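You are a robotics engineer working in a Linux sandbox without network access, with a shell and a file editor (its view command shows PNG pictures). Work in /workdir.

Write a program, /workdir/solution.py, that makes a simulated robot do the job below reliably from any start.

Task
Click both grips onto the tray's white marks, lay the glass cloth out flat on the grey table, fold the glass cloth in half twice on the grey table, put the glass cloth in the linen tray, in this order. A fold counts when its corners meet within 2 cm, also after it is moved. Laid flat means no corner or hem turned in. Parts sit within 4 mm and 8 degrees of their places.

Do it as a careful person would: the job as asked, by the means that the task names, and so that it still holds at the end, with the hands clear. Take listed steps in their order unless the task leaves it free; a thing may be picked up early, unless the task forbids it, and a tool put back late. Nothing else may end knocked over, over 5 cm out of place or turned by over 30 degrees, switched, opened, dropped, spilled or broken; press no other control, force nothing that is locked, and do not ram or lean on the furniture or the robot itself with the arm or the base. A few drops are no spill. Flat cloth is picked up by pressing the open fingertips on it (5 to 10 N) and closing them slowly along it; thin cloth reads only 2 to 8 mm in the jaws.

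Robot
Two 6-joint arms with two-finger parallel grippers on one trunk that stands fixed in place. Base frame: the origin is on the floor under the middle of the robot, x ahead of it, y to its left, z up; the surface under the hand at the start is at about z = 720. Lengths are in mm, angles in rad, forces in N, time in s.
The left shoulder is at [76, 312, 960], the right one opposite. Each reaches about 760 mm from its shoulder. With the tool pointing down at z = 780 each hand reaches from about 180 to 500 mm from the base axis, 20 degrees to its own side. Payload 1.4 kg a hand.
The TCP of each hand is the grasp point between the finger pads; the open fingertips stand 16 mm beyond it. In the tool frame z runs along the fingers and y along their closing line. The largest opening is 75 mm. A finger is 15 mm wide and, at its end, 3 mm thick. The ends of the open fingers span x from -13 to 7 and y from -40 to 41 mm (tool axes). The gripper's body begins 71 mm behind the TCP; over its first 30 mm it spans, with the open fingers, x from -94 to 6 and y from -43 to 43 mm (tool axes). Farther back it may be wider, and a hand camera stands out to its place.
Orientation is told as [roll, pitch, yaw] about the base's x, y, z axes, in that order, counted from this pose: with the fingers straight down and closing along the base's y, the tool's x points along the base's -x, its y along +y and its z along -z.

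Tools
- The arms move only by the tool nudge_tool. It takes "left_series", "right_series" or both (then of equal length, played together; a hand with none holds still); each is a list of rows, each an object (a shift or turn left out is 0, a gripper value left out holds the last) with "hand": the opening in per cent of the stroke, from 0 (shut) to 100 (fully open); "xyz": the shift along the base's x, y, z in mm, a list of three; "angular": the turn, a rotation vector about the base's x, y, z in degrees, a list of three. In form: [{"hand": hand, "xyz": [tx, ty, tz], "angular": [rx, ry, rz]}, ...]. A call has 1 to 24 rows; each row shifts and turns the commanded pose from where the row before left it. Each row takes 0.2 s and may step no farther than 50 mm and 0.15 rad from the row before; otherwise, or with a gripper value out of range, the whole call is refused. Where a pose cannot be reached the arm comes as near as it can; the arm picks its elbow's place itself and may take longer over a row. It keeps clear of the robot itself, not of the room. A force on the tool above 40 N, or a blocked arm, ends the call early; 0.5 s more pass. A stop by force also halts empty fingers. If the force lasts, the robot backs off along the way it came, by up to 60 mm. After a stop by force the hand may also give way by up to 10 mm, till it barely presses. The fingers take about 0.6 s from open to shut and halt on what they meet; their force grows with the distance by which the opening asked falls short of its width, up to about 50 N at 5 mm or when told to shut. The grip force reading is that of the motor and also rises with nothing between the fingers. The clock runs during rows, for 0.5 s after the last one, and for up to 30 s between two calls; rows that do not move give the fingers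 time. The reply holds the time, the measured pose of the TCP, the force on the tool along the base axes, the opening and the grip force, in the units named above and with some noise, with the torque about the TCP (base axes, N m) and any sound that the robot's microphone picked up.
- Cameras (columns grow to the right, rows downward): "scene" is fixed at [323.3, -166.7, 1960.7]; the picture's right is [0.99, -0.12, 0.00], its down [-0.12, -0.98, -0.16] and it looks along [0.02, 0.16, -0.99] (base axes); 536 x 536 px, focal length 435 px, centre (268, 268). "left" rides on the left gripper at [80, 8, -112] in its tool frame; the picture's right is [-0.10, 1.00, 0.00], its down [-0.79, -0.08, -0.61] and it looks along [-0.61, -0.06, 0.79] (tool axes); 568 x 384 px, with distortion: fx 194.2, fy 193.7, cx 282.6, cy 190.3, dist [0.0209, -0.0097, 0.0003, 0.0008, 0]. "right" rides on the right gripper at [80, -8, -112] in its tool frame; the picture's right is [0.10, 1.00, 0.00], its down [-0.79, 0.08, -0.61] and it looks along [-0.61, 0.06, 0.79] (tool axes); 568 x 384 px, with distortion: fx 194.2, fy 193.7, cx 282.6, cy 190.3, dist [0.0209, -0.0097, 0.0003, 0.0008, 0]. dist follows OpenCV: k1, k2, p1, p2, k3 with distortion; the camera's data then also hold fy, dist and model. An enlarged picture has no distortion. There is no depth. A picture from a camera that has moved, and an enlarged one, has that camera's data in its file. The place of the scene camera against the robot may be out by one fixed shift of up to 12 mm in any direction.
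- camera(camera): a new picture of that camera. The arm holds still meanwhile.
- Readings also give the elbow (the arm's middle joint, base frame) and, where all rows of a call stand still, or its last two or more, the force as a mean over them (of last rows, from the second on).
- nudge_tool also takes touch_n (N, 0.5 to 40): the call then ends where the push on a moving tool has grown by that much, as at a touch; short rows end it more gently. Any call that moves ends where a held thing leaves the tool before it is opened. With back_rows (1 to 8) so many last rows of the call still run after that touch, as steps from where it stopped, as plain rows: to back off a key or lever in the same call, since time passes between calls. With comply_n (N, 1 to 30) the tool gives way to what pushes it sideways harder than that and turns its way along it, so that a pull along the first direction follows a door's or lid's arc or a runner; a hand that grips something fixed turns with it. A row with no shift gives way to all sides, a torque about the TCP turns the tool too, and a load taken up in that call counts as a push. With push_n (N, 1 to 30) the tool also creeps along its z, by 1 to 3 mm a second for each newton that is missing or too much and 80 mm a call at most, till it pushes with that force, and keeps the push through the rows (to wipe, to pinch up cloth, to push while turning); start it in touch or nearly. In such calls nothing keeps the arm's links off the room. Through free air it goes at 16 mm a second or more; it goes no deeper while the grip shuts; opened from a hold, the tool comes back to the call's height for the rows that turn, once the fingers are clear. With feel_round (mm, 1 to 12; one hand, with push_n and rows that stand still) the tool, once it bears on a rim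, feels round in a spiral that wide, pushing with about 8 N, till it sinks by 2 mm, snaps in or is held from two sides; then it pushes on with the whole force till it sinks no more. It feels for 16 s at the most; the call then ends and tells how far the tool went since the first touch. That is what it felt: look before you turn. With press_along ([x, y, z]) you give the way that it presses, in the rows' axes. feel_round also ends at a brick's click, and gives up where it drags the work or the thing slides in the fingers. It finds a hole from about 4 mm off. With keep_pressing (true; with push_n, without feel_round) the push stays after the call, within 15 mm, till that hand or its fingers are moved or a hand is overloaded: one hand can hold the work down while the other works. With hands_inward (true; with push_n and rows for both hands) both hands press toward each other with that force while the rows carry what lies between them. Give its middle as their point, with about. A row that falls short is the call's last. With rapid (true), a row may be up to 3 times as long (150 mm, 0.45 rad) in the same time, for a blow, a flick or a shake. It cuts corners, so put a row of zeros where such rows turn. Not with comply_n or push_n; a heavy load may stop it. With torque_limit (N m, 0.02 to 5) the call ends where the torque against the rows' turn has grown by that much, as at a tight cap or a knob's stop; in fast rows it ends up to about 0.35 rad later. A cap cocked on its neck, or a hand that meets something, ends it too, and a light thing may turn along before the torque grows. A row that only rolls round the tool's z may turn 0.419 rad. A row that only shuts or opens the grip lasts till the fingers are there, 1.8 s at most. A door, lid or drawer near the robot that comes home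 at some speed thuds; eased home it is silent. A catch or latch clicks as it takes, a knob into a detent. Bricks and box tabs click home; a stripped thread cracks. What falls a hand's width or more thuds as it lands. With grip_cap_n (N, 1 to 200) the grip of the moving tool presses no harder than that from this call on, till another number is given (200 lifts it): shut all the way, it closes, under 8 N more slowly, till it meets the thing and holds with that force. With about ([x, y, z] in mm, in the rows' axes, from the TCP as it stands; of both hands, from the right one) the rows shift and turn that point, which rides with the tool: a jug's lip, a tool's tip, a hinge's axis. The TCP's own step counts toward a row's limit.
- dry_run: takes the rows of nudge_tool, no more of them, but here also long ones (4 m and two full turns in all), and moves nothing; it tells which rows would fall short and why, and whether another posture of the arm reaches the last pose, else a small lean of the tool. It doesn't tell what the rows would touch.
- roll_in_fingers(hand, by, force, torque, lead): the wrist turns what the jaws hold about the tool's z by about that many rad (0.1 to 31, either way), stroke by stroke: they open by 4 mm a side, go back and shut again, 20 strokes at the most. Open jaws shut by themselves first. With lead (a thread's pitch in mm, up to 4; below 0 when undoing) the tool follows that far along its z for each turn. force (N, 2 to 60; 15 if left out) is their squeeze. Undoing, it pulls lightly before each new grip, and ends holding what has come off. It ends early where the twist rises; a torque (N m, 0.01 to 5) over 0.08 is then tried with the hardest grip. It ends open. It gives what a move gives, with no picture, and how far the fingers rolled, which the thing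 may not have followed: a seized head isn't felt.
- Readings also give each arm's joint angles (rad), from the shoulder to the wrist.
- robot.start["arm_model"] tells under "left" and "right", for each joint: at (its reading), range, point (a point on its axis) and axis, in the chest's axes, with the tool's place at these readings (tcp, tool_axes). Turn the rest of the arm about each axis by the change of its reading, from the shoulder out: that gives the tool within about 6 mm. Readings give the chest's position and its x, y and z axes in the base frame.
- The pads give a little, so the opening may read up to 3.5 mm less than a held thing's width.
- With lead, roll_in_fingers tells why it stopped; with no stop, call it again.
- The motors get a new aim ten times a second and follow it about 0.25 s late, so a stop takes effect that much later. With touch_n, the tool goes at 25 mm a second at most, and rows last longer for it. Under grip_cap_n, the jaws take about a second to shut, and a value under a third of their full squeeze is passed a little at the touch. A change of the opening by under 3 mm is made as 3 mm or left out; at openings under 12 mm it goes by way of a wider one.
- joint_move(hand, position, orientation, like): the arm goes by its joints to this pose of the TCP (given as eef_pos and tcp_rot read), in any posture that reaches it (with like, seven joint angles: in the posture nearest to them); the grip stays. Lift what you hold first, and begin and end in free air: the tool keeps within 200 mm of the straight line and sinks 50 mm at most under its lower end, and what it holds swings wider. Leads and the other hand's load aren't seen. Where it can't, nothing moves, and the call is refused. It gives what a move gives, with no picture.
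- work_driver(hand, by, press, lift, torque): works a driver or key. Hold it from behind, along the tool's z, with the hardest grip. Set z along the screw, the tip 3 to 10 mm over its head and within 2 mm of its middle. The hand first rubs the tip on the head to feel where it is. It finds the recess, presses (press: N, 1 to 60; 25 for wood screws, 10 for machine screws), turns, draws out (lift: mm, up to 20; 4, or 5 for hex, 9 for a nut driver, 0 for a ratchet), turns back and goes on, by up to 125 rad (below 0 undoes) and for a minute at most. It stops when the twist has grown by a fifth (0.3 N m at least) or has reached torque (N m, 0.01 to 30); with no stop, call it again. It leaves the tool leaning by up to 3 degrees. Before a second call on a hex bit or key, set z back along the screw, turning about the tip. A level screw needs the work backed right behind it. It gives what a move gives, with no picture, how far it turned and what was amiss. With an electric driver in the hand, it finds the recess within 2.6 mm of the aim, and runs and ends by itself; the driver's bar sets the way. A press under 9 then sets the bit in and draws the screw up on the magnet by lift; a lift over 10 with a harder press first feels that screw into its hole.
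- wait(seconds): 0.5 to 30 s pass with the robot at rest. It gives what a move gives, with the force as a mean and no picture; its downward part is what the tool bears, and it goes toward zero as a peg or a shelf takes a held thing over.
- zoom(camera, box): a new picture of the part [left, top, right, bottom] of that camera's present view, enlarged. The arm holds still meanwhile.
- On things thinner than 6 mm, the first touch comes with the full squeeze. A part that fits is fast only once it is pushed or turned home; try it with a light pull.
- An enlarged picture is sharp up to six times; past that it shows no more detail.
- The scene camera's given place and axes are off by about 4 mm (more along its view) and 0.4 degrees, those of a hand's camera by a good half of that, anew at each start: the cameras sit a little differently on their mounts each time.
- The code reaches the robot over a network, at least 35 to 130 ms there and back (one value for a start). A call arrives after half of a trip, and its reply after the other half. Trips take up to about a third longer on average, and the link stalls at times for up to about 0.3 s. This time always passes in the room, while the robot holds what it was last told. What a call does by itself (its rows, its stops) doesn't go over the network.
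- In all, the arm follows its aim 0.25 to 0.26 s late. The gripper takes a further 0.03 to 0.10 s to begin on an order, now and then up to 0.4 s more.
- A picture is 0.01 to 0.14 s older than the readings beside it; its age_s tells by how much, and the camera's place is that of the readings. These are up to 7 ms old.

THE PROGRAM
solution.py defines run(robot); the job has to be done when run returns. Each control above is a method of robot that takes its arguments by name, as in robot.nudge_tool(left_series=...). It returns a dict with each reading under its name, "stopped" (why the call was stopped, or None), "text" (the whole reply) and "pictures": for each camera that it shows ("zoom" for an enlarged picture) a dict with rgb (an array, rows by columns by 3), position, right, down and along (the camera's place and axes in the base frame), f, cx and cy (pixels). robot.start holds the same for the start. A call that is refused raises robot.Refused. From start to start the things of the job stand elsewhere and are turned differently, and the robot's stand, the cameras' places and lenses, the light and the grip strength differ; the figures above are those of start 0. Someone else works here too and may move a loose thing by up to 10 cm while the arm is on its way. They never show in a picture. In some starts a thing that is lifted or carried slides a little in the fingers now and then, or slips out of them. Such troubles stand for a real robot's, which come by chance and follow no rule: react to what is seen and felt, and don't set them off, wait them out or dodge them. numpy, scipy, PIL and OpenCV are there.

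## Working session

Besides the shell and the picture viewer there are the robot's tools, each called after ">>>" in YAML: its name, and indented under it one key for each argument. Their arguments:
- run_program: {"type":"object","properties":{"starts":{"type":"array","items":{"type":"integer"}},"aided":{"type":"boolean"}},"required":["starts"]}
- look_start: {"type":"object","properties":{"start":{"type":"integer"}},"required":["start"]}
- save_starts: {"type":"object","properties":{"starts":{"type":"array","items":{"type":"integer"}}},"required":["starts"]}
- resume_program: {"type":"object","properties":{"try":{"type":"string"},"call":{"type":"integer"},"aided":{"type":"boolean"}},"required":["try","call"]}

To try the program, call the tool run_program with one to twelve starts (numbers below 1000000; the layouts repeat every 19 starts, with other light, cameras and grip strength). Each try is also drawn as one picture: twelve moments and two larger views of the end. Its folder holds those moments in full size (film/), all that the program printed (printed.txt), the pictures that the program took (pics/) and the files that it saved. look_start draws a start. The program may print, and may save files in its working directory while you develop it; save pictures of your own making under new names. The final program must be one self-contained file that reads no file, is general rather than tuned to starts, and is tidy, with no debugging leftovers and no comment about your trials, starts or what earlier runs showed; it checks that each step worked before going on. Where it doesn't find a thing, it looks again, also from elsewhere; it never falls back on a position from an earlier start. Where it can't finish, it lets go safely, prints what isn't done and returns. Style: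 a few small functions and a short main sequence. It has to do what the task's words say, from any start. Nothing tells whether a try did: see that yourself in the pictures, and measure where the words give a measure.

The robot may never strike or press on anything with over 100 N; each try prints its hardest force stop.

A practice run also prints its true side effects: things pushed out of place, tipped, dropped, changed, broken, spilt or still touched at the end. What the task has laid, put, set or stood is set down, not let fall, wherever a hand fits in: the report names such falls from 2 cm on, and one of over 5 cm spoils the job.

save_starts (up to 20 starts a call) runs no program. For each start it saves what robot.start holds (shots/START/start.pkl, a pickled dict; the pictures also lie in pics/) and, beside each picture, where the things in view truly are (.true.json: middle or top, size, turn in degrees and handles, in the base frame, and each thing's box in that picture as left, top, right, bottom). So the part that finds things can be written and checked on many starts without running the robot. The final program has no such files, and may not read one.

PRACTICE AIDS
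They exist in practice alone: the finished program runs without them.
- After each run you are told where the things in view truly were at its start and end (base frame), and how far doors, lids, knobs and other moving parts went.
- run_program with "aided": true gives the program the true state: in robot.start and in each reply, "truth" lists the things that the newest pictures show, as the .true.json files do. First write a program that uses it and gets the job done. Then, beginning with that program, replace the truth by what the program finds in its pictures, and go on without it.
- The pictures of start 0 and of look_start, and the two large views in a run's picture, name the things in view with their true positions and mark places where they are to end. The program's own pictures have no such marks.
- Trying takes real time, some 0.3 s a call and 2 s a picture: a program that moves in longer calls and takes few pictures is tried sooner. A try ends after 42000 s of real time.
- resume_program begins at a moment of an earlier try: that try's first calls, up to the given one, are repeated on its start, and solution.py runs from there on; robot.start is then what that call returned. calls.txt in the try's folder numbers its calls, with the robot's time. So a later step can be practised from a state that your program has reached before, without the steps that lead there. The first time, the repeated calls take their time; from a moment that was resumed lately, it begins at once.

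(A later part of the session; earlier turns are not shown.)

```bash
cd /workdir; cat src/2_vision.py src/3_tray.py
```

```text
# ---------------------------------------------------------------- pictures

class View:
    """A picture, freed of distortion and colour cast, with its camera."""

    def __init__(self, picture):
        self.centre = np.array(picture["position"], float)
        self.axes = np.array([picture["right"], picture["down"], picture["along"]], float).T
        self.focal = np.array([picture["f"], picture.get("fy", picture["f"])])
        self.middle = np.array([picture["cx"], picture["cy"]]) - 0.5
        rgb = picture["rgb"]
        if "dist" in picture:
            lens = np.array([[self.focal[0], 0, self.middle[0]], [0, self.focal[1], self.middle[1]], [0, 0, 1]])
            rgb = cv2.undistort(rgb, lens, np.array(picture["dist"], float))
        image = cv2.GaussianBlur(rgb.astype(np.float32), (0, 0), 0.7)
        some = image.reshape(-1, 3)[::5]
        grey = some[(np.ptp(some, axis=1) < 0.22 * some.max(1)) & (some.max(1) > 70)]
        cast = np.median(grey / grey.mean(1, keepdims=True), axis=0) if len(grey) > 200 else np.ones(3)
        self.image = (image / cast).astype(np.float32)
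        self.scored = {None: self.image}

    def moved(self, pivot, change):
        """The same picture with its camera shifted, and turned about a pivot."""
        view, spin = copy.copy(self), turn(change[3:])
        view.centre, view.axes = pivot + change[:3] + spin @ (self.centre - pivot), spin @ self.axes
        return view

    def pixels(self, points):
        local = (np.asarray(points, float) - self.centre) @ self.axes
        return local[..., :2] / np.maximum(local[..., 2:], 1.0) * self.focal + self.middle

    def sample(self, points, score=None):
        """The picture's colours, or a score of them, at a two-dimensional array of points."""
        where = self.pixels(points).astype(np.float32)
        if score not in self.scored:
            self.scored[score] = score(self.image)
        return cv2.remap(self.scored[score], where[..., 0], where[..., 1], cv2.INTER_LINEAR)


def grid(centre, half, degrees=0.0, step=1.0):
    """Level points round a centre, out to half[0] along a bearing and half[1] across it."""
    along, across = (np.arange(-reach, reach + step / 2, step) for reach in np.broadcast_to(half, 2))
    return centre + along[:, None, None] * heading(degrees) + across[None, :, None] * heading(degrees + 90)


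def greenness(image):
    return (image[..., 1] - image[..., 0]) / (image[..., 1] + image[..., 0] + 20) - 0.09


def lightness(image):
    return image.mean(-1)


def saturation(image):
    return (image[..., 1] - image[..., 2]) / (image[..., 1] + image[..., 2] + 20)


def yellow_hue(image):
    red, green, blue = np.moveaxis(image, -1, 0)
    return np.minimum(saturation(image) - 0.07, (0.4 * (green - blue) - np.abs(red - 1.08 * green)) / (green + 20))


def tray_colour(image):
    colours = image[yellow_hue(image) > 0]
    if len(colours) < 500:
        raise Trouble("the tray is not in sight")
    return np.median(colours[colours[:, 1] > 0.75 * np.percentile(colours[:, 1], 95)], axis=0)


def yellowness(image):
    _, green, blue = tray_colour(image)
    return np.minimum(2 * yellow_hue(image), 0.4 * ((image[..., 1] - image[..., 2]) / (green - blue) - 0.4))


def darkness(image):
    return np.minimum(0.58 - image[..., 1] / tray_colour(image)[1], 0.32 - saturation(image))


def brownness(image):
    red, green, blue = np.moveaxis(image, -1, 0)
    return np.minimum((red - blue) / (red + blue + 20) - 0.07, np.minimum(red - green - 0.45 * (green - blue), 10) / 100)


def biggest(mask):
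    labels, count = ndimage.label(mask)
    return labels == 1 + np.argmax(np.bincount(labels.ravel())[1:]) if count else mask


def borders(score):
    """Where a score changes sign: places as (column, row), and unit normals that point uphill."""
    inside = score > 0
    rows, cols = np.nonzero(inside & ~ndimage.binary_erosion(inside, border_value=1))
    slopes = np.gradient(cv2.GaussianBlur(np.tanh(12 * score), (0, 0), 1.5))
    normals = np.c_[slopes[1][rows, cols], slopes[0][rows, cols]]
    normals /= norm(normals, axis=1, keepdims=True) + 1e-9
    return np.c_[cols, rows] - 0.45 * normals, normals


def clear_of_fingers(view, pose, width, places):
    """Which places of a hand's picture are neither at its margin nor at the gripper."""
    tip = view.pixels(pose.pos + TIP * pose.rot[:, 2])
    across, below = (places - tip).T
    inside = (places > 5).all(1) & (places < np.array(view.image.shape[1::-1]) - 6).all(1)
    return inside & ((below < -8) | (np.abs(across) > 0.72 * width + 20 + 1.05 * below))


def drawn(view, points, tangents):
    """An anticlockwise outline as a view shows it: places and inward normals."""
    places = view.pixels(points)
    along = view.pixels(points + tangents) - places
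    return places, np.c_[along[:, 1], -along[:, 0]] / (norm(along, axis=1, keepdims=True) + 1e-9)


def align(places, normals, draw, prior, blur=1.0):
    """Fit draw(change) -> (places, normals) to seen borders: the change, its covariance, the number that fit."""
    root = np.linalg.cholesky(prior)
    guess = np.zeros(len(root))
    for gate in (40, 28, 20, 14, 10, 7, 5, 4, 3, 2.5, 2, 2):
        model, front = draw(root @ guess)
        weight = 2.0 * gate + 4
        far, near = cKDTree(np.c_[model, weight * front]).query(np.c_[places, weight * normals])
        miss = ((places - model[near]) * front[near]).sum(1)
        trust = (far < 1.5 * gate + 4) / (1 + (2.5 * miss / gate) ** 2) ** 2 / (blur * (1.0 + gate)) ** 2
        slopes = np.array([((draw(root @ guess + 0.01 * way)[0] - model)[near] * front[near]).sum(1) * 100 for way in root.T])
        certainty = (slopes * trust) @ slopes.T + np.eye(len(root))
        guess += np.linalg.solve(certainty, (slopes * trust) @ miss - guess)
    return root @ guess, root @ np.linalg.solve(certainty, root.T), int(((np.abs(miss) < 1.5) & (far < 7)).sum())



# ---------------------------------------------------------------- the tray and its grips

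FLOOR, RIM, WALL = TABLE + 5, TABLE + 40, 4.0
GRIP_LENGTH, GRIP_WIDTH, GRIP_HEIGHT = 80.0, 14.0, 22.0
SLOT = 12.0  # how far a grip goes down over the rim
GRASP = 20.0  # from a held grip's foot up to the TCP
CARRY = RIM + GRASP + 9
NEAR, FAR = -1, 1


class Tray(namedtuple("Tray", "centre yaw bare")):
    """The tray's place, and the sides whose white marks are in view."""

    HALF = np.array([165.0, 125.0])

    def point(self, along, across, z):
        return at(self.centre, z) + along * heading(self.yaw) + across * heading(self.yaw + 90)

    def local(self, places):
        return (places - at(self.centre, 0)) @ np.c_[heading(self.yaw), heading(self.yaw + 90)]

    def mark(self, side):
        return self.point(side * (self.HALF[0] - WALL / 2), 0, RIM)

    def right_edge(self):
        return min(self.point(end * self.HALF[0], -self.HALF[1], 0)[1] for end in (NEAR, FAR))

    def level_under(self, place):
        """The height at which a grip's foot stands there."""
        beyond = (np.abs(self.local(place)) - self.HALF).max()
        return FLOOR if beyond < -8 else TABLE if beyond > 6 else RIM - SLOT + 2

    def outline(self, view):
        """The yellow silhouette: the rim where a wall is seen from within, else the wall's shaded foot, and the marks' ends."""
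        radius, points, tangents = 20.0, [], []
        for quarter, signs in enumerate(((1, 1), (-1, 1), (-1, -1), (1, -1))):
            hub, start = self.point(*(self.HALF - radius) * signs, 0), self.yaw + 90 * quarter
            steps = [(angle, 0.0) for angle in range(0, 90, 6)] + [(90, run) for run in np.arange(0, 2 * (self.HALF[quarter % 2] - radius), 2.0)]
            points += [hub + radius * heading(start + angle) + run * heading(start + 180) for angle, run in steps]
            tangents += [heading(start + angle + 90) for angle, _ in steps]
        points, tangents = np.array(points), np.array(tangents)
        points[:, 2] = np.where(np.cross(tangents, view.centre - points)[:, 2] > 0, RIM - 1, TABLE + 9)
        yellow = np.abs(self.local(points)[:, 1]) > GRIP_LENGTH / 2 + 6
        pieces = [(points[yellow], tangents[yellow])]
        for side in self.bare:
            for end in (-1, 1):
                over = np.array([self.point(side * (self.HALF[0] - min(run, WALL)), end * GRIP_LENGTH / 2, RIM - max(run - WALL, 0)) for run in range(14)])
                pieces.append((over[:-1], -side * end * np.diff(over, axis=0)))
        return [np.vstack(part) for part in zip(*pieces)]


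def find_tray(rig, bare=()):
    points = grid(at((450, 250), RIM), 400, step=4)
    yellow = biggest(ndimage.binary_opening(rig.look(points[100, 100], 400).sample(points, yellowness) > 0, iterations=2))
    if yellow.sum() * 16 < 2 * Tray.HALF.prod():
        raise Trouble("the tray is not in sight")
    centre, size, angle = cv2.minAreaRect(points[yellow][:, :2].astype(np.float32))
    rough = np.r_[centre, wrap(angle + 90 * (size[0] < size[1]), 180)]
    view = rig.look(centre, 210)

    def tray(change):
        return Tray(rough[:2] + change[:2], rough[2] + change[2], tuple(bare))

    change = align(*borders(yellowness(view.image)), lambda c: drawn(view, *tray(c).outline(view)), np.diag([15.0, 15.0, 5.0]) ** 2)[0]
    print("   tray", tray(change).centre, round(tray(change).yaw, 2), [(t["centre"], t["yaw"] + 90) for t in true_things(rig, "linen tray") if "centre" in t])  # DEV
    return tray(change)


def find_grips(view, centre, half):
    """The middles and bearings of dark bars of a grip's size."""
    points = grid(centre, half, step=0.5)
    dark = view.sample(points, darkness)
    labels, count = ndimage.label(ndimage.binary_opening(dark > 0, iterations=7))
    found = []
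    for label in range(1, count + 1):
        blob = points[labels == label]
        spreads, axes = np.linalg.eigh(np.cov(blob[:, :2].T))
        width, length = np.sqrt(12 * np.abs(spreads))
        if 10 < width < 32 and 68 < length < 100 and len(blob) / 4 > 0.85 * width * length and np.percentile(dark[labels == label], 85) > 0.12:
            print("      grip", blob.mean(0), round(width, 1), round(length, 1), round(bearing(axes[:, 1]), 1), round(np.percentile(dark[labels == label], 85), 2))  # DEV
            found.append((blob.mean(0), bearing(axes[:, 1])))
    return found


def astride(rig, place, line):
    """The left tool upright at a place, set to close across a line."""
    poses = [Pose(place, facing(wrap(line + 90, 180) - 90 + half)) for half in (0, 180)]
    poses = [pose for pose in poses if rig.reaches("left", pose) and rig.reaches("left", raised(pose, 30))]
    if not poses:
        raise Trouble("a place on the tray is out of reach")
    return min(poses, key=lambda pose: abs(rig.arms["left"].solve(pose)[0][5]) + 0.2 * norm(turn_between(pose.rot, rig.pose("left").rot)))


def holds(rig, width):
    return abs(rig.width("left") - width + 1) < 2.5


def grasp(rig, goal, width):
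    """Come down astride a thing of that width and shut the fingers on it."""
    rig.jaws(["left"], 34)
    rig.settle({"left": raised(goal, 26)}, within=2)
    rig.settle({"left": goal}, within=2, tries=1)
    rig.jaws(["left"], 0)
    if not holds(rig, width):
        raise Trouble("the fingers did not get hold")


def pick_grip(rig, tray, centre, line):
    """Take a grip by its middle and lift it just over the rim's height."""
    foot = tray.level_under(centre)
    goal = astride(rig, at(centre, foot + GRASP), line)
    rig.jaws(["left"], 60)
    for height in (100, 55):
        rig.travel({"left": raised(goal, height)})
        view = rig.locate("left", tray.outline, yellowness)
    seen = [grip for grip in find_grips(view, at(centre, foot + GRIP_HEIGHT / 2), 70) if norm((grip[0] - centre)[:2]) < 20]
    if not seen:
        raise Trouble("the grip is no longer there")
    centre, line = seen[0]
    goal = Pose(at(centre, foot + GRASP), turn(np.radians(wrap(line - bearing(goal.rot[:, 0]), 180)) * UP) @ goal.rot)
    grasp(rig, goal, GRIP_WIDTH)
    rig.move({"left": Pose(at(centre, CARRY), goal.rot)}, step=20)


def held_middle(view, pose):
    """How far the middle of the held grip lies from the TCP, judged by its sides and its end under the camera."""
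    line = bearing(-pose.rot[:, 0])
    top = grid(pose.pos - 27 * heading(line) + (GRIP_HEIGHT - GRASP - 1) * UP, (6, 16), line, 0.25)
    dark = biggest(view.sample(top, darkness) > 0)
    if abs(dark.mean() * 32 - GRIP_WIDTH) > 4:
        raise Trouble("the grip does not lie straight in the fingers")
    across = (top[dark].mean(0) - pose.pos) @ heading(line + 90)
    foot = grid(pose.pos - 40 * heading(line) + across * heading(line + 90) - GRASP * UP, (25, 16), line, 0.25)
    ends = np.where(biggest(view.sample(foot, darkness) > 0), (foot - pose.pos) @ heading(line), 0.0).min(0)
    along = np.sort(ends)[12] + GRIP_LENGTH / 2
    print("      held", round(along, 1), round(across, 1), "width", round(dark.mean() * 32, 1))  # DEV
    return along * heading(line) + across * heading(line + 90)


def mark_middle(view, tray, side, line):
    """The middle of a white mark, judged by its end under the camera."""
    colours = view.sample(grid(tray.mark(side) - GRIP_LENGTH / 2 * heading(line) - UP, (15, 0.5), line, 0.25)).mean(1)
    whiteness = colours[:, 2] / (colours[:, 1] + 1)
    bare, white = np.median(whiteness[:12]), np.median(whiteness[-12:])
    print("      mark", round(15 - 30 * np.mean(whiteness > (bare + white) / 2), 1), round(bare, 2), round(white, 2))  # DEV
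    if white - bare < 0.15:
        raise Trouble("the white mark is not in sight")
    return tray.mark(side) + (15 - 30 * np.mean(whiteness > (bare + white) / 2)) * heading(line)


def line_up(rig, tray, side):
    """Bring the held grip over a mark; gives the pose in which it would sit home."""
    over = astride(rig, at(tray.mark(side), CARRY), tray.yaw + 90)
    rig.travel({"left": Pose(over.pos - 45 * side * heading(tray.yaw), over.rot)})
    view, along = rig.locate("left", tray.outline, yellowness), -over.rot[:, 0]
    seat = mark_middle(view, tray, side, bearing(along)) - held_middle(view, rig.pose("left")) + (GRASP - SLOT) * UP
    rig.settle({"left": Pose(seat + (SLOT + 7) * UP, over.rot)}, within=2.5)
    before = rig.pose("left").pos
    rig.locate("left", tray._replace(bare=[other for other in tray.bare if other != side]).outline, yellowness)
    return Pose(seat + along * (along @ (rig.pose("left").pos - before)), over.rot)


def slot_on(rig, seat):
    """Lower the held grip over the rim; where it lands on the rim's top, try a little to each side."""
    for offset in (0, 1.4, -1.4, 2.8, -2.8):
        goal = Pose(seat.pos + offset * seat.rot[:, 1], seat.rot)
        rig.settle({"left": raised(goal, SLOT + 4)}, within=0.8)
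        rig.glance("left"); true_grips(rig, "over")  # DEV
        for force in (2, 9):
            rig.press({"left": raised(goal, 5)}, force)
            print(f"      in {offset} {force}", rig.pose('left').pos - goal.pos)  # DEV
            if rig.pose("left").pos[2] < seat.pos[2] + 0.6 * SLOT:
                return goal
    raise Trouble("the grip would not go over the rim")


def press_home(rig, seat, clicks):
    """Press till the grip snaps, which it does only right on its mark."""
    for offset in (0, 2.5, -2.5, 5, -5):
        goal = Pose(seat.pos + offset * seat.rot[:, 0], seat.rot)
        if rig.clicks == clicks:
            rig.settle({"left": raised(goal, 5)}, within=1.2, tries=3)
        with suppress(Trouble):
            for force in (9, 16, 22, 27):
                if rig.clicks == clicks:
                    rig.press({"left": goal}, force)
                    print(f"      press {offset} {force}", rig.pose('left').pos - goal.pos, rig.now["left_contact_force"][2])  # DEV


def fit_grip(rig, tray, side):
    """Take the nearest loose grip and click it on; one that will not go on is stood back in the tray."""
    grips = find_grips(rig.look(tray.centre, 270), at(tray.centre, FLOOR + GRIP_HEIGHT / 2), 260)
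    loose = [grip for grip in grips if all(norm(grip[0] - tray.mark(done)) > 45 for done in (NEAR, FAR) if done not in tray.bare)]
    if not loose:
        raise Trouble("no loose grip is in sight")
    pick_grip(rig, tray, *min(loose, key=lambda grip: (tray.level_under(grip[0]) == TABLE, norm(grip[0] - tray.mark(side)))))
    clicks, why = rig.clicks, "the grip did not snap on"
    try:
        press_home(rig, slot_on(rig, line_up(rig, tray, side)), clicks)
    except Trouble as trouble:
        why = str(trouble)
    if rig.clicks == clicks:
        if holds(rig, GRIP_WIDTH):
            places = at(rig.pose("left").pos, CARRY), tray.point(0, 0, CARRY), tray.point(0, 0, FLOOR + GRASP)
            rig.move({"left": [Pose(place, rig.pose("left").rot) for place in places]}, step=15)
        raise Trouble(why)


def slide_tray(rig, tray, target):
    """Slide the tray by its left wall till it stands like another one."""
    for lean in (10, 15, 20, 5, 25, 0, 30):
        start, goal = (Pose(each.point(-80, Tray.HALF[1] - WALL / 2, RIM + 4), facing(each.yaw, lean)) for each in (tray, target))
        if all(rig.reaches("left", raised(pose, height)) for pose in (start, goal) for height in (0, 60)):
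            break
    else:
        raise Trouble("the tray is out of reach")
    rig.jaws(["left"], 34)
    rig.travel({"left": raised(start, 60)})
    rig.locate("left", tray.outline, yellowness)
    grasp(rig, start, WALL)
    rig.settle({"left": goal}, within=4, tries=2)


def bring_tray(rig, target):
    """Slide the tray till the camera shows it at a place."""
    for _ in range(5):
        try:
            tray = find_tray(rig)
            if norm(tray.centre - target.centre) < 12 and abs(tray.yaw - target.yaw) < 4:
                return tray
            slide_tray(rig, tray, target)
        except Trouble as trouble:
            print(f"Looking again: {trouble}.")
        let_go(rig, ["left"])
    raise Trouble("the tray would not slide")


def shift_needed(rig, tray, side, margin):
    """How far ahead the tray has to go for a mark to be within reach by a margin."""
    for shift in range(0, 200, 5):
        with suppress(Trouble):
            astride(rig, at(tray.mark(side), CARRY) + side * (margin - shift) * heading(0), tray.yaw + 90)
            return -side * shift
    raise Trouble("the tray is out of reach")


def fit_grips(rig):
    """Click on the near grip and then the far one, sliding the tray so that each mark is within reach."""
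    bare = [NEAR, FAR]
    for _ in range(14):
        try:
            tray = find_tray(rig, bare)
            true_grips(rig)  # DEV
            if not bare:
                return
            if shift_needed(rig, tray, bare[0], 12):
                slide_tray(rig, tray, tray._replace(centre=tray.centre + (shift_needed(rig, tray, bare[0], 25), 0)))
            else:
                fit_grip(rig, tray, bare[0])
                bare.pop(0)
        except Trouble as trouble:
            print(f"Looking again: {trouble}.")
        let_go(rig, ["left"])
    raise Trouble("the grips would not go on")
```

```bash
cd /workdir; cat src/4_see.py src/6_main.py; sed -n 1,200p src/5_cloth.py
```

```text
# ---------------------------------------------------------------- seeing the cloth

CLOTH_LEVEL = TABLE + 2
LONG, SHORT = 492.0, 338.0
STRIPE, PERIOD = 14.0, 84.5  # white stripes run along the long side, the first one on its very edge

Corner = namedtuple("Corner", "score place inward hand hemmed")
Corner.__doc__ = "A corner that lies open. Looking inward along its short edge, it is on the side of that hand."


def side_of(hand):
    return 1 if hand == "left" else -1


def left_edge(rig, tray):
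    """The y at which the floor shows beside the table, left of the tray."""
    points = grid(tray.point(50, 170, TABLE), (180, 130))
    floor = ndimage.binary_opening(rig.look(points[180, 130], 180).sample(points, brownness) > 0, iterations=3)
    floor = biggest(ndimage.binary_dilation(floor, iterations=5)) & floor & (np.abs(tray.local(points)) > Tray.HALF + 6).any(-1)
    if floor.any(1).sum() < 60:
        raise Trouble("the table's edge is not in sight")
    return np.percentile(points[0, floor[floor.any(1)].argmax(1), 1], 20)


def box_means(image, step):
    """A function that gives, for each cell, the mean over a box at given distances (mm) from it."""
    pad = int(100 / step)
    sums = cv2.integral(np.pad(image.astype(np.float32), pad, mode="edge"))

    def mean(rows, cols):
        (top, bottom), (left, right) = (sorted(round(mm / step) + pad for mm in span) for span in (rows, cols))
        part = lambda row, col: sums[row:row + image.shape[0], col:col + image.shape[1]]
        return (part(bottom, right) - part(top, right) - part(bottom, left) + part(top, left)) / ((bottom - top) * (right - left))

    return mean


def find_corners(view, centre, half, bearings, step=2.0, by_stripe=0.5):
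    """Corners of the cloth: a square green patch with bare table beyond it, told apart by the nearest stripe."""
    found = []
    for inward in bearings:
        points = grid(at(centre, CLOTH_LEVEL), half, inward, step)
        green, light = box_means(view.sample(points, greenness) > 0, step), box_means(view.sample(points, lightness) + 1, step)
        for hand in HANDS:
            way = -side_of(hand) * np.array([1, 1])
            square = (green((0, 12), way * (0, 44)) + green((0, 16), way * (0, 10)) - 1 - green((-10, 0), way * (0, 44))
                      - 2 * green((-26, -10), way * (-10, 44)) - green((-10, 16), way * (-10, 0)))
            bare = np.maximum(light((-26, -18), way * (2, 42)), light((-12, -2), way * (-12, -4)))
            hem = light((-10, -4), way * (2, 42)) / bare - 1
            stripe = green((20, 58), way * (2, 30)) - green((72, 82), way * (2, 30))
            for hemmed, score in ((True, square - 5 * np.maximum(0.09 - hem, 0)), (False, square - by_stripe * (1 - stripe) - 5 * np.maximum(hem - 0.05, 0))):
                for cell in np.argwhere((score > 0.6) & (score == ndimage.maximum_filter(score, 9))):
                    place = points[tuple(cell)] - step / 2 * (heading(inward) + heading(inward + 90)) - hemmed * STRIPE * heading(inward)
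                    found.append(Corner(score[tuple(cell)], place, wrap(inward), hand, hemmed))
    best = []
    for corner in sorted(found, key=lambda corner: -corner.score):
        if all(norm(corner.place - other.place) > 30 for other in best):
            best.append(corner)
    return best


class Cloth:
    """The cloth as the scene camera shows it."""

    def __init__(self, rig, centre=(480, -20), half=(330, 540)):
        points = grid(at(centre, CLOTH_LEVEL), half, step=3)
        green = rig.look(centre, max(half)).sample(points, greenness) > 0
        green = biggest(ndimage.binary_dilation(ndimage.binary_opening(green), iterations=4)) & green
        if green.sum() < 500:
            raise Trouble("the cloth is not in sight")
        low, high = points[green].min(0), points[green].max(0)
        self.middle, self.half = (low + high) / 2, (high - low)[:2] / 2 + 45
        self.view = rig.look(self.middle, self.half.max())
        self.points = grid(self.middle, self.half)
        self.green = self.view.sample(self.points, greenness)
        self.mask = self.silhouette()
        save("cloth", (self.view.sample(self.points) * np.where(self.mask & ~ndimage.binary_erosion(self.mask), 0, 1)[..., None])[::-1, ::-1]); true_corners(rig)  # DEV

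    def silhouette(self):
        """Green, and what is next to it and lighter than the table."""
        green = biggest(ndimage.binary_dilation(self.green > 0, iterations=10)) & (self.green > 0)
        gap, colours = ndimage.distance_transform_edt(~green), self.view.sample(self.points)
        light = lightness(colours)
        table = (gap > 22) & (np.ptp(colours, axis=2) < 0.15 * light) & (light > 0.6 * np.median(light[gap > 22]))
        ground = ndimage.gaussian_filter(light * table, 20) / (ndimage.gaussian_filter(table * 1.0, 20) + 1e-6)
        mask = ndimage.binary_closing(green | (gap < 18) & (light > 1.07 * ground), iterations=3)
        return biggest(ndimage.binary_opening(ndimage.binary_fill_holes(mask), iterations=2))

    def outline(self, view):
        """The borders of the green, for a cloth that lies level."""
        places, normals = borders(self.green)
        points = self.points[0, 0] + np.c_[places[:, ::-1], np.zeros(len(places))]
        return points, np.c_[normals[:, 0], -normals[:, 1], np.zeros(len(places))]

    def corners(self):
        found = find_corners(self.view, self.middle, norm(self.half), range(0, 360, 6))
        print("   corners", [(round(float(k.score), 2), k.place[:2].astype(int).tolist(), int(k.inward), k.hand, k.hemmed) for k in found])  # DEV
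        return found

    def flat_corners(self):
        """The near and the far corner on each hand's side, if the cloth lies flat and square to the robot."""
        corners = self.corners()
        near, far = corner_pair(corners, 0), corner_pair(corners, 180)
        if near and far:
            ring = np.array([near["left"].place, near["right"].place, far["left"].place, far["right"].place])
            sides, diagonals = norm(ring - np.roll(ring, -1, 0), axis=1), norm(ring[:2] - ring[2:], axis=1)
            area = (self.green > 0).sum() / (LONG * (SHORT - 4 * STRIPE))
            print("   flat?", sides, diagonals, round(area, 3))  # DEV
            if np.abs(sides - [LONG, SHORT] * 2).max() < 22 and np.ptp(diagonals) < 35 and area > 0.93:
                return {"left": ring[[0, 3]], "right": ring[[1, 2]]}

    def box(self):
        """The middle, the sides (long one first) and the bearing of the smallest rectangle round the green."""
        centre, size, angle = cv2.minAreaRect(self.points[ndimage.binary_opening(self.green > 0, iterations=2)][:, :2].astype(np.float32))
        return at(centre, CLOTH_LEVEL), sorted(size)[::-1], wrap(angle + 90 * (size[0] < size[1]), 180)


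def corner_pair(corners, degrees):
    """The corners of a long edge for both hands, where the cloth lies beyond that edge toward a bearing."""
    turned = [corner for corner in corners if abs(wrap(corner.inward - degrees)) < 50]
    for first in turned:
        for second in turned:
            apart = (first.place - second.place) @ heading(degrees + 90) * side_of(first.hand)
            if first.score > 0.8 and first.hand != second.hand and first.hemmed == second.hemmed and apart > 150:
                return {first.hand: first, second.hand: second}


# ---------------------------------------------------------------- the job

def make_room(rig):
    """Slide the tray away along the table's left edge; gives that edge's y."""
    tray = find_tray(rig)
    edge = left_edge(rig, tray)
    print("   edges", edge, [(t["top"][0] - 390, t["top"][1] + 475) for t in true_things(rig, "grey table")])  # DEV
    sight_tray(rig, tray)
    bring_tray(rig, Tray(np.array([LANE + 276, min(edge - 132, 378)]), 0.0, ()))
    return edge


def fold_and_stow(rig, edge, folds=0):
    """Look at the cloth and take the step that its shape calls for, till it lies folded in the tray."""
    for _ in range(12):
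        try:
            tray, cloth = find_tray(rig), Cloth(rig)
            dump(rig)  # DEV
            centre, size, line = cloth.box()
            middle = min(-45, tray.right_edge() - 290)
            print("   box", centre, np.array(size), round(line, 1), "folds", folds, "edge", edge)  # DEV
            if folds >= 2 and np.abs(np.array(size) - (250, 152)).max() < 30:
                if tray.level_under(centre) == FLOOR:
                    return
                if folds == 2:
                    folds = 3
                    print("STEP uncurl")  # DEV
                    uncurl(rig, cloth)
                elif centre[1] + size[0] / 2 < edge + 12:
                    print("STEP slide")  # DEV
                    slide_to_edge(rig, cloth, edge)
                else:
                    print("STEP stow")  # DEV
                    take_packet(rig, tray, at((centre[0] - 12, edge), TABLE))
                    lay_in_tray(rig, tray)
            elif folds and np.abs(np.array(size) - (494, 155)).max() < 30:
                folds = 2
                print("STEP fold2")  # DEV
                second_fold(rig, cloth)
            elif flat := cloth.flat_corners():
                folds = 1
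                print("STEP fold1")  # DEV
                first_fold(rig, cloth, flat, middle)
            else:
                if folds: raise SystemError  # DEV
                folds = 0
                print("STEP spread")  # DEV
                spread_further(rig, cloth, middle)
        except Trouble as trouble:
            print(f"Looking again: {trouble}.")
            if "no two corners" in str(trouble): break  # DEV
            let_go(rig, HANDS)
        except SystemError: break  # DEV
    raise Trouble("the cloth is not folded in the tray")


def run(robot):
    rig = Rig(robot)
    try:
        park(rig)
        home = find_tray(rig)
        fit_grips(rig)
        fold_and_stow(rig, make_room(rig))
        print("STEP home")  # DEV
        bring_tray(rig, home)
        Cloth(rig)  # DEV
    except Trouble as trouble:
        builtins.print("FAILED", trouble)  # DEV
        let_go(rig, HANDS)


# ---------------------------------------------------------------- taking hold of the cloth

TOUCH = TABLE + TIP  # the TCP's height when the fingertips stand on the table
PINCH = 42.0  # the opening with which the pinch of a hem begins
MIDDLE_PINCH = 48.0  # and that of the middle line
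INSET = (25.5, 7.5)  # from a corner to its pinch: along the long edge, and inward
NEAR_EDGE = 285.0  # where the spread cloth is to begin, clear of the trunk


def sight_tray(rig, tray):
    """Learn both arms' errors from the tray, in postures like those for the cloth."""
    for hand in HANDS:
        for across, z, degrees, lean in ((-190, 880, 40, 25), (-170, 830, 15, 30)):
            place = tray.point(-110, across, z)
            rig.travel({hand: holding(rig, hand, np.r_[max(place[0], 335), place[1:]], facing(degrees, lean))})
            rig.sight_fingers(hand)
            rig.locate(hand, tray.outline, yellowness)
        park(rig, [hand])


def leaning(rig, hand, place, degrees, leans=(20, 27, 34, 41, 47, 10, 0, -10)):
    """The tool at a place with the first lean that reaches it."""
    for lean in leans:
        pose = Pose(place, facing(degrees, lean))
        if rig.reaches(hand, pose) and rig.reaches(hand, pose, 12 * UP) and rig.reaches(hand, raised(pose, 90)):
            return pose
    raise Trouble("a place on the cloth is out of reach")


def tilted(rot, way, degrees):
    """A tool's orientation with the wrist tipped along a level way."""
    return turn(np.radians(degrees) * np.cross(UP, way)) @ rot


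def holding(rig, hand, place, rot, way=heading(180)):
    """The pose at a place, tilted along a way or leant as little as the reach needs."""
    for tilt, lean in sorted(product(range(-42, 46, 7), range(-25, 46, 5)), key=lambda change: 2 * change[0] ** 2 + change[1] ** 2):
        pose = Pose(place, tilted(rot, way, tilt) @ turn([0.0, -np.radians(lean), 0.0]))
        if rig.reaches(hand, pose):
            if tilt or lean: print("      holding", hand, place, tilt, lean)  # DEV
            return pose
    raise Trouble("a place for the cloth is out of reach")


def through(*stages):
    return {h: [stage[h] for stage in stages] for h in stages[0]}


def approach(rig, cloth, goals, opening):
    """Come over a cloth that lies level, and match the hands' pictures to it."""
    rig.jaws(list(goals), opening)
    rig.travel({h: holding(rig, h, goal.pos + 120 * UP, goal.rot) for h, goal in goals.items()})
    for hand in goals:
        rig.locate(hand, cloth.outline, greenness)
    rig.move({h: raised(goal, 50) for h, goal in goals.items()})
    for hand in goals:
        rig.locate(hand, cloth.outline, greenness)


def bear_down(rig, goals, force, fingers=2):
    """Press the open fingertips down till they have found the table's height, and with two fingers its slope; gives the poses in which they rest."""
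    rig.settle({h: raised(goal, 8) for h, goal in goals.items()})
    rig.move({h: raised(goal, 1) for h, goal in goals.items()}, step=8)
    for _ in range(4):
        with suppress(Trouble):
            rig.press(goals, force)
        misses = [rig.rests_at(h, goal, fingers) for h, goal in goals.items()]
        print("      felt", [(round(m[0], 1), round(np.degrees(m[1]), 2)) for m in misses], [rig.now[h + "_contact_force"][2] for h in goals], [rig.pose(h).pos - goal.pos for h, goal in goals.items()])  # DEV
        goals = {h: Pose(at(rig.pose(h).pos, goal.pos[2]), goal.rot) for h, goal in goals.items()}
        if all((fingers < 2 or abs(slope) < 0.008) and abs(height) < 2 for height, slope in misses):
            break
    return goals


def pinch(rig, goals, force=10, gather=32, fingers=2):
    """Press the open fingertips on the cloth, gather a pleat, take it with the weight off and lift it a little; gives the poses of the pinch."""
    goals = bear_down(rig, goals, 12, fingers)
    peek(rig, goals, "pressed")  # DEV
    narrow = max(max(rig.width(h) for h in goals) - gather, 13)
    for _ in range(6):
        with suppress(Trouble):  # a call may end as the cloth shifts under the fingers
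            rig.press(goals, force)
            rig.jaws(list(goals), *np.arange(max(rig.width(h) for h in goals) - 7, narrow + 3, -7), narrow)
            break
    peek(rig, goals, "gathered")  # DEV
    with suppress(Trouble):
        rig.move({h: raised(goal, 1.5) for h, goal in goals.items()}, step=8)
    for _ in range(3):
        with suppress(Trouble):
            rig.jaws(list(goals), 0)
            break
    print("      shut", [rig.pose(h).pos - goal.pos for h, goal in goals.items()])  # DEV
    with suppress(Trouble):
        rig.move({h: raised(goal, 22) for h, goal in goals.items()}, step=15)
    peek(rig, goals, f"pinched {[rig.width(h) for h in goals]}")  # DEV
    return goals


def check_hold(rig, hands, layers=1):
    if min(rig.width(h) for h in hands) < 1.8 * layers - 0.9:
        raise Trouble("the fingers do not hold the cloth")


def smooth_out(rig, goals, outward):
    """Set pinched hems down, and open the fingers on them so that the outer ones iron the pleats flat."""
    rig.settle({h: raised(goal, 8) for h, goal in goals.items()}, within=2, tries=2)
    rig.move({h: raised(goal, 1) for h, goal in goals.items()}, step=8)
    rig.press(goals, 5)
    openings = np.linspace(14, PINCH, 4)
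    paths = {h: [Pose(goal.pos + opening / 2 * outward[h], goal.rot) for opening in openings] for h, goal in goals.items()}
    rig.move(paths, load=5 * UP, openings=openings)
    peek(rig, goals, "opened")  # DEV
    rig.move({h: [raised(rig.pose(h), height) for height in (0, 45)] for h in goals}, step=12)


# ---------------------------------------------------------------- spreading

def outward_of(corner):
    return side_of(corner.hand) * heading(corner.inward + 90)


def corner_pose(rig, hand, corner, inset=INSET):
    return leaning(rig, hand, at(corner.place - inset[0] * outward_of(corner) + inset[1] * heading(corner.inward), TOUCH), corner.inward)


def close_look(rig, hand, corner, within):
    """Find a corner again in the hand's picture."""
    view = rig.glance(hand)
    seen = find_corners(view, corner.place, within + 45, corner.inward + np.arange(-15, 16, 3), step=0.5 if within < 30 else 1.0, by_stripe=0)
    print("   near", hand, [(round(float(k.score), 2), (k.place - corner.place)[:2].round(1).tolist(), int(k.inward), k.hand, k.hemmed) for k in seen]); save("close", view.image)  # DEV
    seen = [other for other in seen if other[3:] == corner[3:] and norm(other.place - corner.place) < within]
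    if not seen:
        raise Trouble("the corner is no longer there")
    return seen[0]


def take_corner(rig, hand, corner):
    """Pinch up the hem next to a corner, with the outer finger just on its edge."""
    rig.jaws([hand], 62)
    rig.travel({hand: raised(corner_pose(rig, hand, corner), 90)})
    for _ in range(3):
        rig.jaws([hand], 62)
        rig.move({hand: raised(corner_pose(rig, hand, corner), 55)})
        corner = close_look(rig, hand, corner, 45)
        rig.settle({hand: raised(corner_pose(rig, hand, corner), 8)}, within=1.5)
        corner = close_look(rig, hand, corner, 15)
        rig.jaws([hand], PINCH)
        goals = pinch(rig, {hand: corner_pose(rig, hand, corner)})
        if 1.2 < rig.width(hand) < 3.3:
            return goals[hand]
        smooth_out(rig, goals, {hand: outward_of(corner)})
    raise Trouble("a corner would not be pinched")


def draw_out(rig, hand, corner, target):
    """Slide a corner to another place under the open fingertips, and turn it square to the robot."""
    rig.jaws([hand], 24)
    rig.travel({hand: raised(corner_pose(rig, hand, corner), 90)})
    rig.move({hand: raised(corner_pose(rig, hand, corner), 55)})
    bear_down(rig, {hand: corner_pose(rig, hand, close_look(rig, hand, corner, 45), (23, 13))}, 8)
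    rig.move({hand: leaning(rig, hand, at(target, TOUCH), 0)}, step=12, load=7 * UP)
    peek(rig, [hand], "slid")  # DEV
    rig.move({hand: [raised(rig.pose(hand), height) for height in (0, 45)]}, step=12)
    park(rig, [hand])


def tighten(rig, stage, span, most):
    """Draw the hands apart till the cloth holds them back; gives the span that keeps it just taut."""
    for span in np.arange(span + 12, most, 12):
        rig.move(stage(span), step=10)
        reached = (rig.pose("left").pos - rig.pose("right").pos)[1]
        if span - reached > 14:
            break
    print("   span", span, round(reached, 1))  # DEV
    return reached + 5


def hang_and_lay(rig, corners, middle):
    """Lift the cloth by two corners till it hangs free, and draw it down over the table."""
    first = take_corner(rig, "right", corners["right"])
    rig.move({"right": Pose(first.pos - 20 * outward_of(corners["right"]) + 15 * UP, first.rot)}, step=15)
    take_corner(rig, "left", corners["left"])

    def both(x, height, lean, span):
        return {h: Pose(np.array([x, middle + side_of(h) * span / 2, TOUCH + height]), facing(0, lean)) for h in HANDS}

    def furthest(xs, height, lean):
        return next(x for x in xs if all(rig.reaches(h, pose) for h, pose in both(x, height, lean, span).items()))

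    span = LONG - 2 * INSET[0] - PINCH - 20
    far, end = furthest(range(720, 400, -10), SHORT, 82) - 8, furthest(range(int(NEAR_EDGE), 400, 5), 0, 0) + INSET[1]
    rig.move(through(both(430, 170, 45, span - 15), both(540, SHORT, 68, span), both(far, SHORT, 82, span)), step=25)
    span = tighten(rig, lambda span: both(far, SHORT, 82, span), span, LONG - 20)
    peek(rig, [], f"hang {far} {end}")  # DEV
    rig.move(through(both(far, SHORT - 35, 80, span), both(end + 90, 90, 30, span), both(end + 5, 30, 3, span), both(end, 18, 0, span)), step=20)
    smooth_out(rig, both(end + 2, 0, 0, span), {h: side_of(h) * heading(90) for h in HANDS})
    park(rig)
```

```bash
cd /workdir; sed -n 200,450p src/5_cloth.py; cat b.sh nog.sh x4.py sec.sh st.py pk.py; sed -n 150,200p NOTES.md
```

```text
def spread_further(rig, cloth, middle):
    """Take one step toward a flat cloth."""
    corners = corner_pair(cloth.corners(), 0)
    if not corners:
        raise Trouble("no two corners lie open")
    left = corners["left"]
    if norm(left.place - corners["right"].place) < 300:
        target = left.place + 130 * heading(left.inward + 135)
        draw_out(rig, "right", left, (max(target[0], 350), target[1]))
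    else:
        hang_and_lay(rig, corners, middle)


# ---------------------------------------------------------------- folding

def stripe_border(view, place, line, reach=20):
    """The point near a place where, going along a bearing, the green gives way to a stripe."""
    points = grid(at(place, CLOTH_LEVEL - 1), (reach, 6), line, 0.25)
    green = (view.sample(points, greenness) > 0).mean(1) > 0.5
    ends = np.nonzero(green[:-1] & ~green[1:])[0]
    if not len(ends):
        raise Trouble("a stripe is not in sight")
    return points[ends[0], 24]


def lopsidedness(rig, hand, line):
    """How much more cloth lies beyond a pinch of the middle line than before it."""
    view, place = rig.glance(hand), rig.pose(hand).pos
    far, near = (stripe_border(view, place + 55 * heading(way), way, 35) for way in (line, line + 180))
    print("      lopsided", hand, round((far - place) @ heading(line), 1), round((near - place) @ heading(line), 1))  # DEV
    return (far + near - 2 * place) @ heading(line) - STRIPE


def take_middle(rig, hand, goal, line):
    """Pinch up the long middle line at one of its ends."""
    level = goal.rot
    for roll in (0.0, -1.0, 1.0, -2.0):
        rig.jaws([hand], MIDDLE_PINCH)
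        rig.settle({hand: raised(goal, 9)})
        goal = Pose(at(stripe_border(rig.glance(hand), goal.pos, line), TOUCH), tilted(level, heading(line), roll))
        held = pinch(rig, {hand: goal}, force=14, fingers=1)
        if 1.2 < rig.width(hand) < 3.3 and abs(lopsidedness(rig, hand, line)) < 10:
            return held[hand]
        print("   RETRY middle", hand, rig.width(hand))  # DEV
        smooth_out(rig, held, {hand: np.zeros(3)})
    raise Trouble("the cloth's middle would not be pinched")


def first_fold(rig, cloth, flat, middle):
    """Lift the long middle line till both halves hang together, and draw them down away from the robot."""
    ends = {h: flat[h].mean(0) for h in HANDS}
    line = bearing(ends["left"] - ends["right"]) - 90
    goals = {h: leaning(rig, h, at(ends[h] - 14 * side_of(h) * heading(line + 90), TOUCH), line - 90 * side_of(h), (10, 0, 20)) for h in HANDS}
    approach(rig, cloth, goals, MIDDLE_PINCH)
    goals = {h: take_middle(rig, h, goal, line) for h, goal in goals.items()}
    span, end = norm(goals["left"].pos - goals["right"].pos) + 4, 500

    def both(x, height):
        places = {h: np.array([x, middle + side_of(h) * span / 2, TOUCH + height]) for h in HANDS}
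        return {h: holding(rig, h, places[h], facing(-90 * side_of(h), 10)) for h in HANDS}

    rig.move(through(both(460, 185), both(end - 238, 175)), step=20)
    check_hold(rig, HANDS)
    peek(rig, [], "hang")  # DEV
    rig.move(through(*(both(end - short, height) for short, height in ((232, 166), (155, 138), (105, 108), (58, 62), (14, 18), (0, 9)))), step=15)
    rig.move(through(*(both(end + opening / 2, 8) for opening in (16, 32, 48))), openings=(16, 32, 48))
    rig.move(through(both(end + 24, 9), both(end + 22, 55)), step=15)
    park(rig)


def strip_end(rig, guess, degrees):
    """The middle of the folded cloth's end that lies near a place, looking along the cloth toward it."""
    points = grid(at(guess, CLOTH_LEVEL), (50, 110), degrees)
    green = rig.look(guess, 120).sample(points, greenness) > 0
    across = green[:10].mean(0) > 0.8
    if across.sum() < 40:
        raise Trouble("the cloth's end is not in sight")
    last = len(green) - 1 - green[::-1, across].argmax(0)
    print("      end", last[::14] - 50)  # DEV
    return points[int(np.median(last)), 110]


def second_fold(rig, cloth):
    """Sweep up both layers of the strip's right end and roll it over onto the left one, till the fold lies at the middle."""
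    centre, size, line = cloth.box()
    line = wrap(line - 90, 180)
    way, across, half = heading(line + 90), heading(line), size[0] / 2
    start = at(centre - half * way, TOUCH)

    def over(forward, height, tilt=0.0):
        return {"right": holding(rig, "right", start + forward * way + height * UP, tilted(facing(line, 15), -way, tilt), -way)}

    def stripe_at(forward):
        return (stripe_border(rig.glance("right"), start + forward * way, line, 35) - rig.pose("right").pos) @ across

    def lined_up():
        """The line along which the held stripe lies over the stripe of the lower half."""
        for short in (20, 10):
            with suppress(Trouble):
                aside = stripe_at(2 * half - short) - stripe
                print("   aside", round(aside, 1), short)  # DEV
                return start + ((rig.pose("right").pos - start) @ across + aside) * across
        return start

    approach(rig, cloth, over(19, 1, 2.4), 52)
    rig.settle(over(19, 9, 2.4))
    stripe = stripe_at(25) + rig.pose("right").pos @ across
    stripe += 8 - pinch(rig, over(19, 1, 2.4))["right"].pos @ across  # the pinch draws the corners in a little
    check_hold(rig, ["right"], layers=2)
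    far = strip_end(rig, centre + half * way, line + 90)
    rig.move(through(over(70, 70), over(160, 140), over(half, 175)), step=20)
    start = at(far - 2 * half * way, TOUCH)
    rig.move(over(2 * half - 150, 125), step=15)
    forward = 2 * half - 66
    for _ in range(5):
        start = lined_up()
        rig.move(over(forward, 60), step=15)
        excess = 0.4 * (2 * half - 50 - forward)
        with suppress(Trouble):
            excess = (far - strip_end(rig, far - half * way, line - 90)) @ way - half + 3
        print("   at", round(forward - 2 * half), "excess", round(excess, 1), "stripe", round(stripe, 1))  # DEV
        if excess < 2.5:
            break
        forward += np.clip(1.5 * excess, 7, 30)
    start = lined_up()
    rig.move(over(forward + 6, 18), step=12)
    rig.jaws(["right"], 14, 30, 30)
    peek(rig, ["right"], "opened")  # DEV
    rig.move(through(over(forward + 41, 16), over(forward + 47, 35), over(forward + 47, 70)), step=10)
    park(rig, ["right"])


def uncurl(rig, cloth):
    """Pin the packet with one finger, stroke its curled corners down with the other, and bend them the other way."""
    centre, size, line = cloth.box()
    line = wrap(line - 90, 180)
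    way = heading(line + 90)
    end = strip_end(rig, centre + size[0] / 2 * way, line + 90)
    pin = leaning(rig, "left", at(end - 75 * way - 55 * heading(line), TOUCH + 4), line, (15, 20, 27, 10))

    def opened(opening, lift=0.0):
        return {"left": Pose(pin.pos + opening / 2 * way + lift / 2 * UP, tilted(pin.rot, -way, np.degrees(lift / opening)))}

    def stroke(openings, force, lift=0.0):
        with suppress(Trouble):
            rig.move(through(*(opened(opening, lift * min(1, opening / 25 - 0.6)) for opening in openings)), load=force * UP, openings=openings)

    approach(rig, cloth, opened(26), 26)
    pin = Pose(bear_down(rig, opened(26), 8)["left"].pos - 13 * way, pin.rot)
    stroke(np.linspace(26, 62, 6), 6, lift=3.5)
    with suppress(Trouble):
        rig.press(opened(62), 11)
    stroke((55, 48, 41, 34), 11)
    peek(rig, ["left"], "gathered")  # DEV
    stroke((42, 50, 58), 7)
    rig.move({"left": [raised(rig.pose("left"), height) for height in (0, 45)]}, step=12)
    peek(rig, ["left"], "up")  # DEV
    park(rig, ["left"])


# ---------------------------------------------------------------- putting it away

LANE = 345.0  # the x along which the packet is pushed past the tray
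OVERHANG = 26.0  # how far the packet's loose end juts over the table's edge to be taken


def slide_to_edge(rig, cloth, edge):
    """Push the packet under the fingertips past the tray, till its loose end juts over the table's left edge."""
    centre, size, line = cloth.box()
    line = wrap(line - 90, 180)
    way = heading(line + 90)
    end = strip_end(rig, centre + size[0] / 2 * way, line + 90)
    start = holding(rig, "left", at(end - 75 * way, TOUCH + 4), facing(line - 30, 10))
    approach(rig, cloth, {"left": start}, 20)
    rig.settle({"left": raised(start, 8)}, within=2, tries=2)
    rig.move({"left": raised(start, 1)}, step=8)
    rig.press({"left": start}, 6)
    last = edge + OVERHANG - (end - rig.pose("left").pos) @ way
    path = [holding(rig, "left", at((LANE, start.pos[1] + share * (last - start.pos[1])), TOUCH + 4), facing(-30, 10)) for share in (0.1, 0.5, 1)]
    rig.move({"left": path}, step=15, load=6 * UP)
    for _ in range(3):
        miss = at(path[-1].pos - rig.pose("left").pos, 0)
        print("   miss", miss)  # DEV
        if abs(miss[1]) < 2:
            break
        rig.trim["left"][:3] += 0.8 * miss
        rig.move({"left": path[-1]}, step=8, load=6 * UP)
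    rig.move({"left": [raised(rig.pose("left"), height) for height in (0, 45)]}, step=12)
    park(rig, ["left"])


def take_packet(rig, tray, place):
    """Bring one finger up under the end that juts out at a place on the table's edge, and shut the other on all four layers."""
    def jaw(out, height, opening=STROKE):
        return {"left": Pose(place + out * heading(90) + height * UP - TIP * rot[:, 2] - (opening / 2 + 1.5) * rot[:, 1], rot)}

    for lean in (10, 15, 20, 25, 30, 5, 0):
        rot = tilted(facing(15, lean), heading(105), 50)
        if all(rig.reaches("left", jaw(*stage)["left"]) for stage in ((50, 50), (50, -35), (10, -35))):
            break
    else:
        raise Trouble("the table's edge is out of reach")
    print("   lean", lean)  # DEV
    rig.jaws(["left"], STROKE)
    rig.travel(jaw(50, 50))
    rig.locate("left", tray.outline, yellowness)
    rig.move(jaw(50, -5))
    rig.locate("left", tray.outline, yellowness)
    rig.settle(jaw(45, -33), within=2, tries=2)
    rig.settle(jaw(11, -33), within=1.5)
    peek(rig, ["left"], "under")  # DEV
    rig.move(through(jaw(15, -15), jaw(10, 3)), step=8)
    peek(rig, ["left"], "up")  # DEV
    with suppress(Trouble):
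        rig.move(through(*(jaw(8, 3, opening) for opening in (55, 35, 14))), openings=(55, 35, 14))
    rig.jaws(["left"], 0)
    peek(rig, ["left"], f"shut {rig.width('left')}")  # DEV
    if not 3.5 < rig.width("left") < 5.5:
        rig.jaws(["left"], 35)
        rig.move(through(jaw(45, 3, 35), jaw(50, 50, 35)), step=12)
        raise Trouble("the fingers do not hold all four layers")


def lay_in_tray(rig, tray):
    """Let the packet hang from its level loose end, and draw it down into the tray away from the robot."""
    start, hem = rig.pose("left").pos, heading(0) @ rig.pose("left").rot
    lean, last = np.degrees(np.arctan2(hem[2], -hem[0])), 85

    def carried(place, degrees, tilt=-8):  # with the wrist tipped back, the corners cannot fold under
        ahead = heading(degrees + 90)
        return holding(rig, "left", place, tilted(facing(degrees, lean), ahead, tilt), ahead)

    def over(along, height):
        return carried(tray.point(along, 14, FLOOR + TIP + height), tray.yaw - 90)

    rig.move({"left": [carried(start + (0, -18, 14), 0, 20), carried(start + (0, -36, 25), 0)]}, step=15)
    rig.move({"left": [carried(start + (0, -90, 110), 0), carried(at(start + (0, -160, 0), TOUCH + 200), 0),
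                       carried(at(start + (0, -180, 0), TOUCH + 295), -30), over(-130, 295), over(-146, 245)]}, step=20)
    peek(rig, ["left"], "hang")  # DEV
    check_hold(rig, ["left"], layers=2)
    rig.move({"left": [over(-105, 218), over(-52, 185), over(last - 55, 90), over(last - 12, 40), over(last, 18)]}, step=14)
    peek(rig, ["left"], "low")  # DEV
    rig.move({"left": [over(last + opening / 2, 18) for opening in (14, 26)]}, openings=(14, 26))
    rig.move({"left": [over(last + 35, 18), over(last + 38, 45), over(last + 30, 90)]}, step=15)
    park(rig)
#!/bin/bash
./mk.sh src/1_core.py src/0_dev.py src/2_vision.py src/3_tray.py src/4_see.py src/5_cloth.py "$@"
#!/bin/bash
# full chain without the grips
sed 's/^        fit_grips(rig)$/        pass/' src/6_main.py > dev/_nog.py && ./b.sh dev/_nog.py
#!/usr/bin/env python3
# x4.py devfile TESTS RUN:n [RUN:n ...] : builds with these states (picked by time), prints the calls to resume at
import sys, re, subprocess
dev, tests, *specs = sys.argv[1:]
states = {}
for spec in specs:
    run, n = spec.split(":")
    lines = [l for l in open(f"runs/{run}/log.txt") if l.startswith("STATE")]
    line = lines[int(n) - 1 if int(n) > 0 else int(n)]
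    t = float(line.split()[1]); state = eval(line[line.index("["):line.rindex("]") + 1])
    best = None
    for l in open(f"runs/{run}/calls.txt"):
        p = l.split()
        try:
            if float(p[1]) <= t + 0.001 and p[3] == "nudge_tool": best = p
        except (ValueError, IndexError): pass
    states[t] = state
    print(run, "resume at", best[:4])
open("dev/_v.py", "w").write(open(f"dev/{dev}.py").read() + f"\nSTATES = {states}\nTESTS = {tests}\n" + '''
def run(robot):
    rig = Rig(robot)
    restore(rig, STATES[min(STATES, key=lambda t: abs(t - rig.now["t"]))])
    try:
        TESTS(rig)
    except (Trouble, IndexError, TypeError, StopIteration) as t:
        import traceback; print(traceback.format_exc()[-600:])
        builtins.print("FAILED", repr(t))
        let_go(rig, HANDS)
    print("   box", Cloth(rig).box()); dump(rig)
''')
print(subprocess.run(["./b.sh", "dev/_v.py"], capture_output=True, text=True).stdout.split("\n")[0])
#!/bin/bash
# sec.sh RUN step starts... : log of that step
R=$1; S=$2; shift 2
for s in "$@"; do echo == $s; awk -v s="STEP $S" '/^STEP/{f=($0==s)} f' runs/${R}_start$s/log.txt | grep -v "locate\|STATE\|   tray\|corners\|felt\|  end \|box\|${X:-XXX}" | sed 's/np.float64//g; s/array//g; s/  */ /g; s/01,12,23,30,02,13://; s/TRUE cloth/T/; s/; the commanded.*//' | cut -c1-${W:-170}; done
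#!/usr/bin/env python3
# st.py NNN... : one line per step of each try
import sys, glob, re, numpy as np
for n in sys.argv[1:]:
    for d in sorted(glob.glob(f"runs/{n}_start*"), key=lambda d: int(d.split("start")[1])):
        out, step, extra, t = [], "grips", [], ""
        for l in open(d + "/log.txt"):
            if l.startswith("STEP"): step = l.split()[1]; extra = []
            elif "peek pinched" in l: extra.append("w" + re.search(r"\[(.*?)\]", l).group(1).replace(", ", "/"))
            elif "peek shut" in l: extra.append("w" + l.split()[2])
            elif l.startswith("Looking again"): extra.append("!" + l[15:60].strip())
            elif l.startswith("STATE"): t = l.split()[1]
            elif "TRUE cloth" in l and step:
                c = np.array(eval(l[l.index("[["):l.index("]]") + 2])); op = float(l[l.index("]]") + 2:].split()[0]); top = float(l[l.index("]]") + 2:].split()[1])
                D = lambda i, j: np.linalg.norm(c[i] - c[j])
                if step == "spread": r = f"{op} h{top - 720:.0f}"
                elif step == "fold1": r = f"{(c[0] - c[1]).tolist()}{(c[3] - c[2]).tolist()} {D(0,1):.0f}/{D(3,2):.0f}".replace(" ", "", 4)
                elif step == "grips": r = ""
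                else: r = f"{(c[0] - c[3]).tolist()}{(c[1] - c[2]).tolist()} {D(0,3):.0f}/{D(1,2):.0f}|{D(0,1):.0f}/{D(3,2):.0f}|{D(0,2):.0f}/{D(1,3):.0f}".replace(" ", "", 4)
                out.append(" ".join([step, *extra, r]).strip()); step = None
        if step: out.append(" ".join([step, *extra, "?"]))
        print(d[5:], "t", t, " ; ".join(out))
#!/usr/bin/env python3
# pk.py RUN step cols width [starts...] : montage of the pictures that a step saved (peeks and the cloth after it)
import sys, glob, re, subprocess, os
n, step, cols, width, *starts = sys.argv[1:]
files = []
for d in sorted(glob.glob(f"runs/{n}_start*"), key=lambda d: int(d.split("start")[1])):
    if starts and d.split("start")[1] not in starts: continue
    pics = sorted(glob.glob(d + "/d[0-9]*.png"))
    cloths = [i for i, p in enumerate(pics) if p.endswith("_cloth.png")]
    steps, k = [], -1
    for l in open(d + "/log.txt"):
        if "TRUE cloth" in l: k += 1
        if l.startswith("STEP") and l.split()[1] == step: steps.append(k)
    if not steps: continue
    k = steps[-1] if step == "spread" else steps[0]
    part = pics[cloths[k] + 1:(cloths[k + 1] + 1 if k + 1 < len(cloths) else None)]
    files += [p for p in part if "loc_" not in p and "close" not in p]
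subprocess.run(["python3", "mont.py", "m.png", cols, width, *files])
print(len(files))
```

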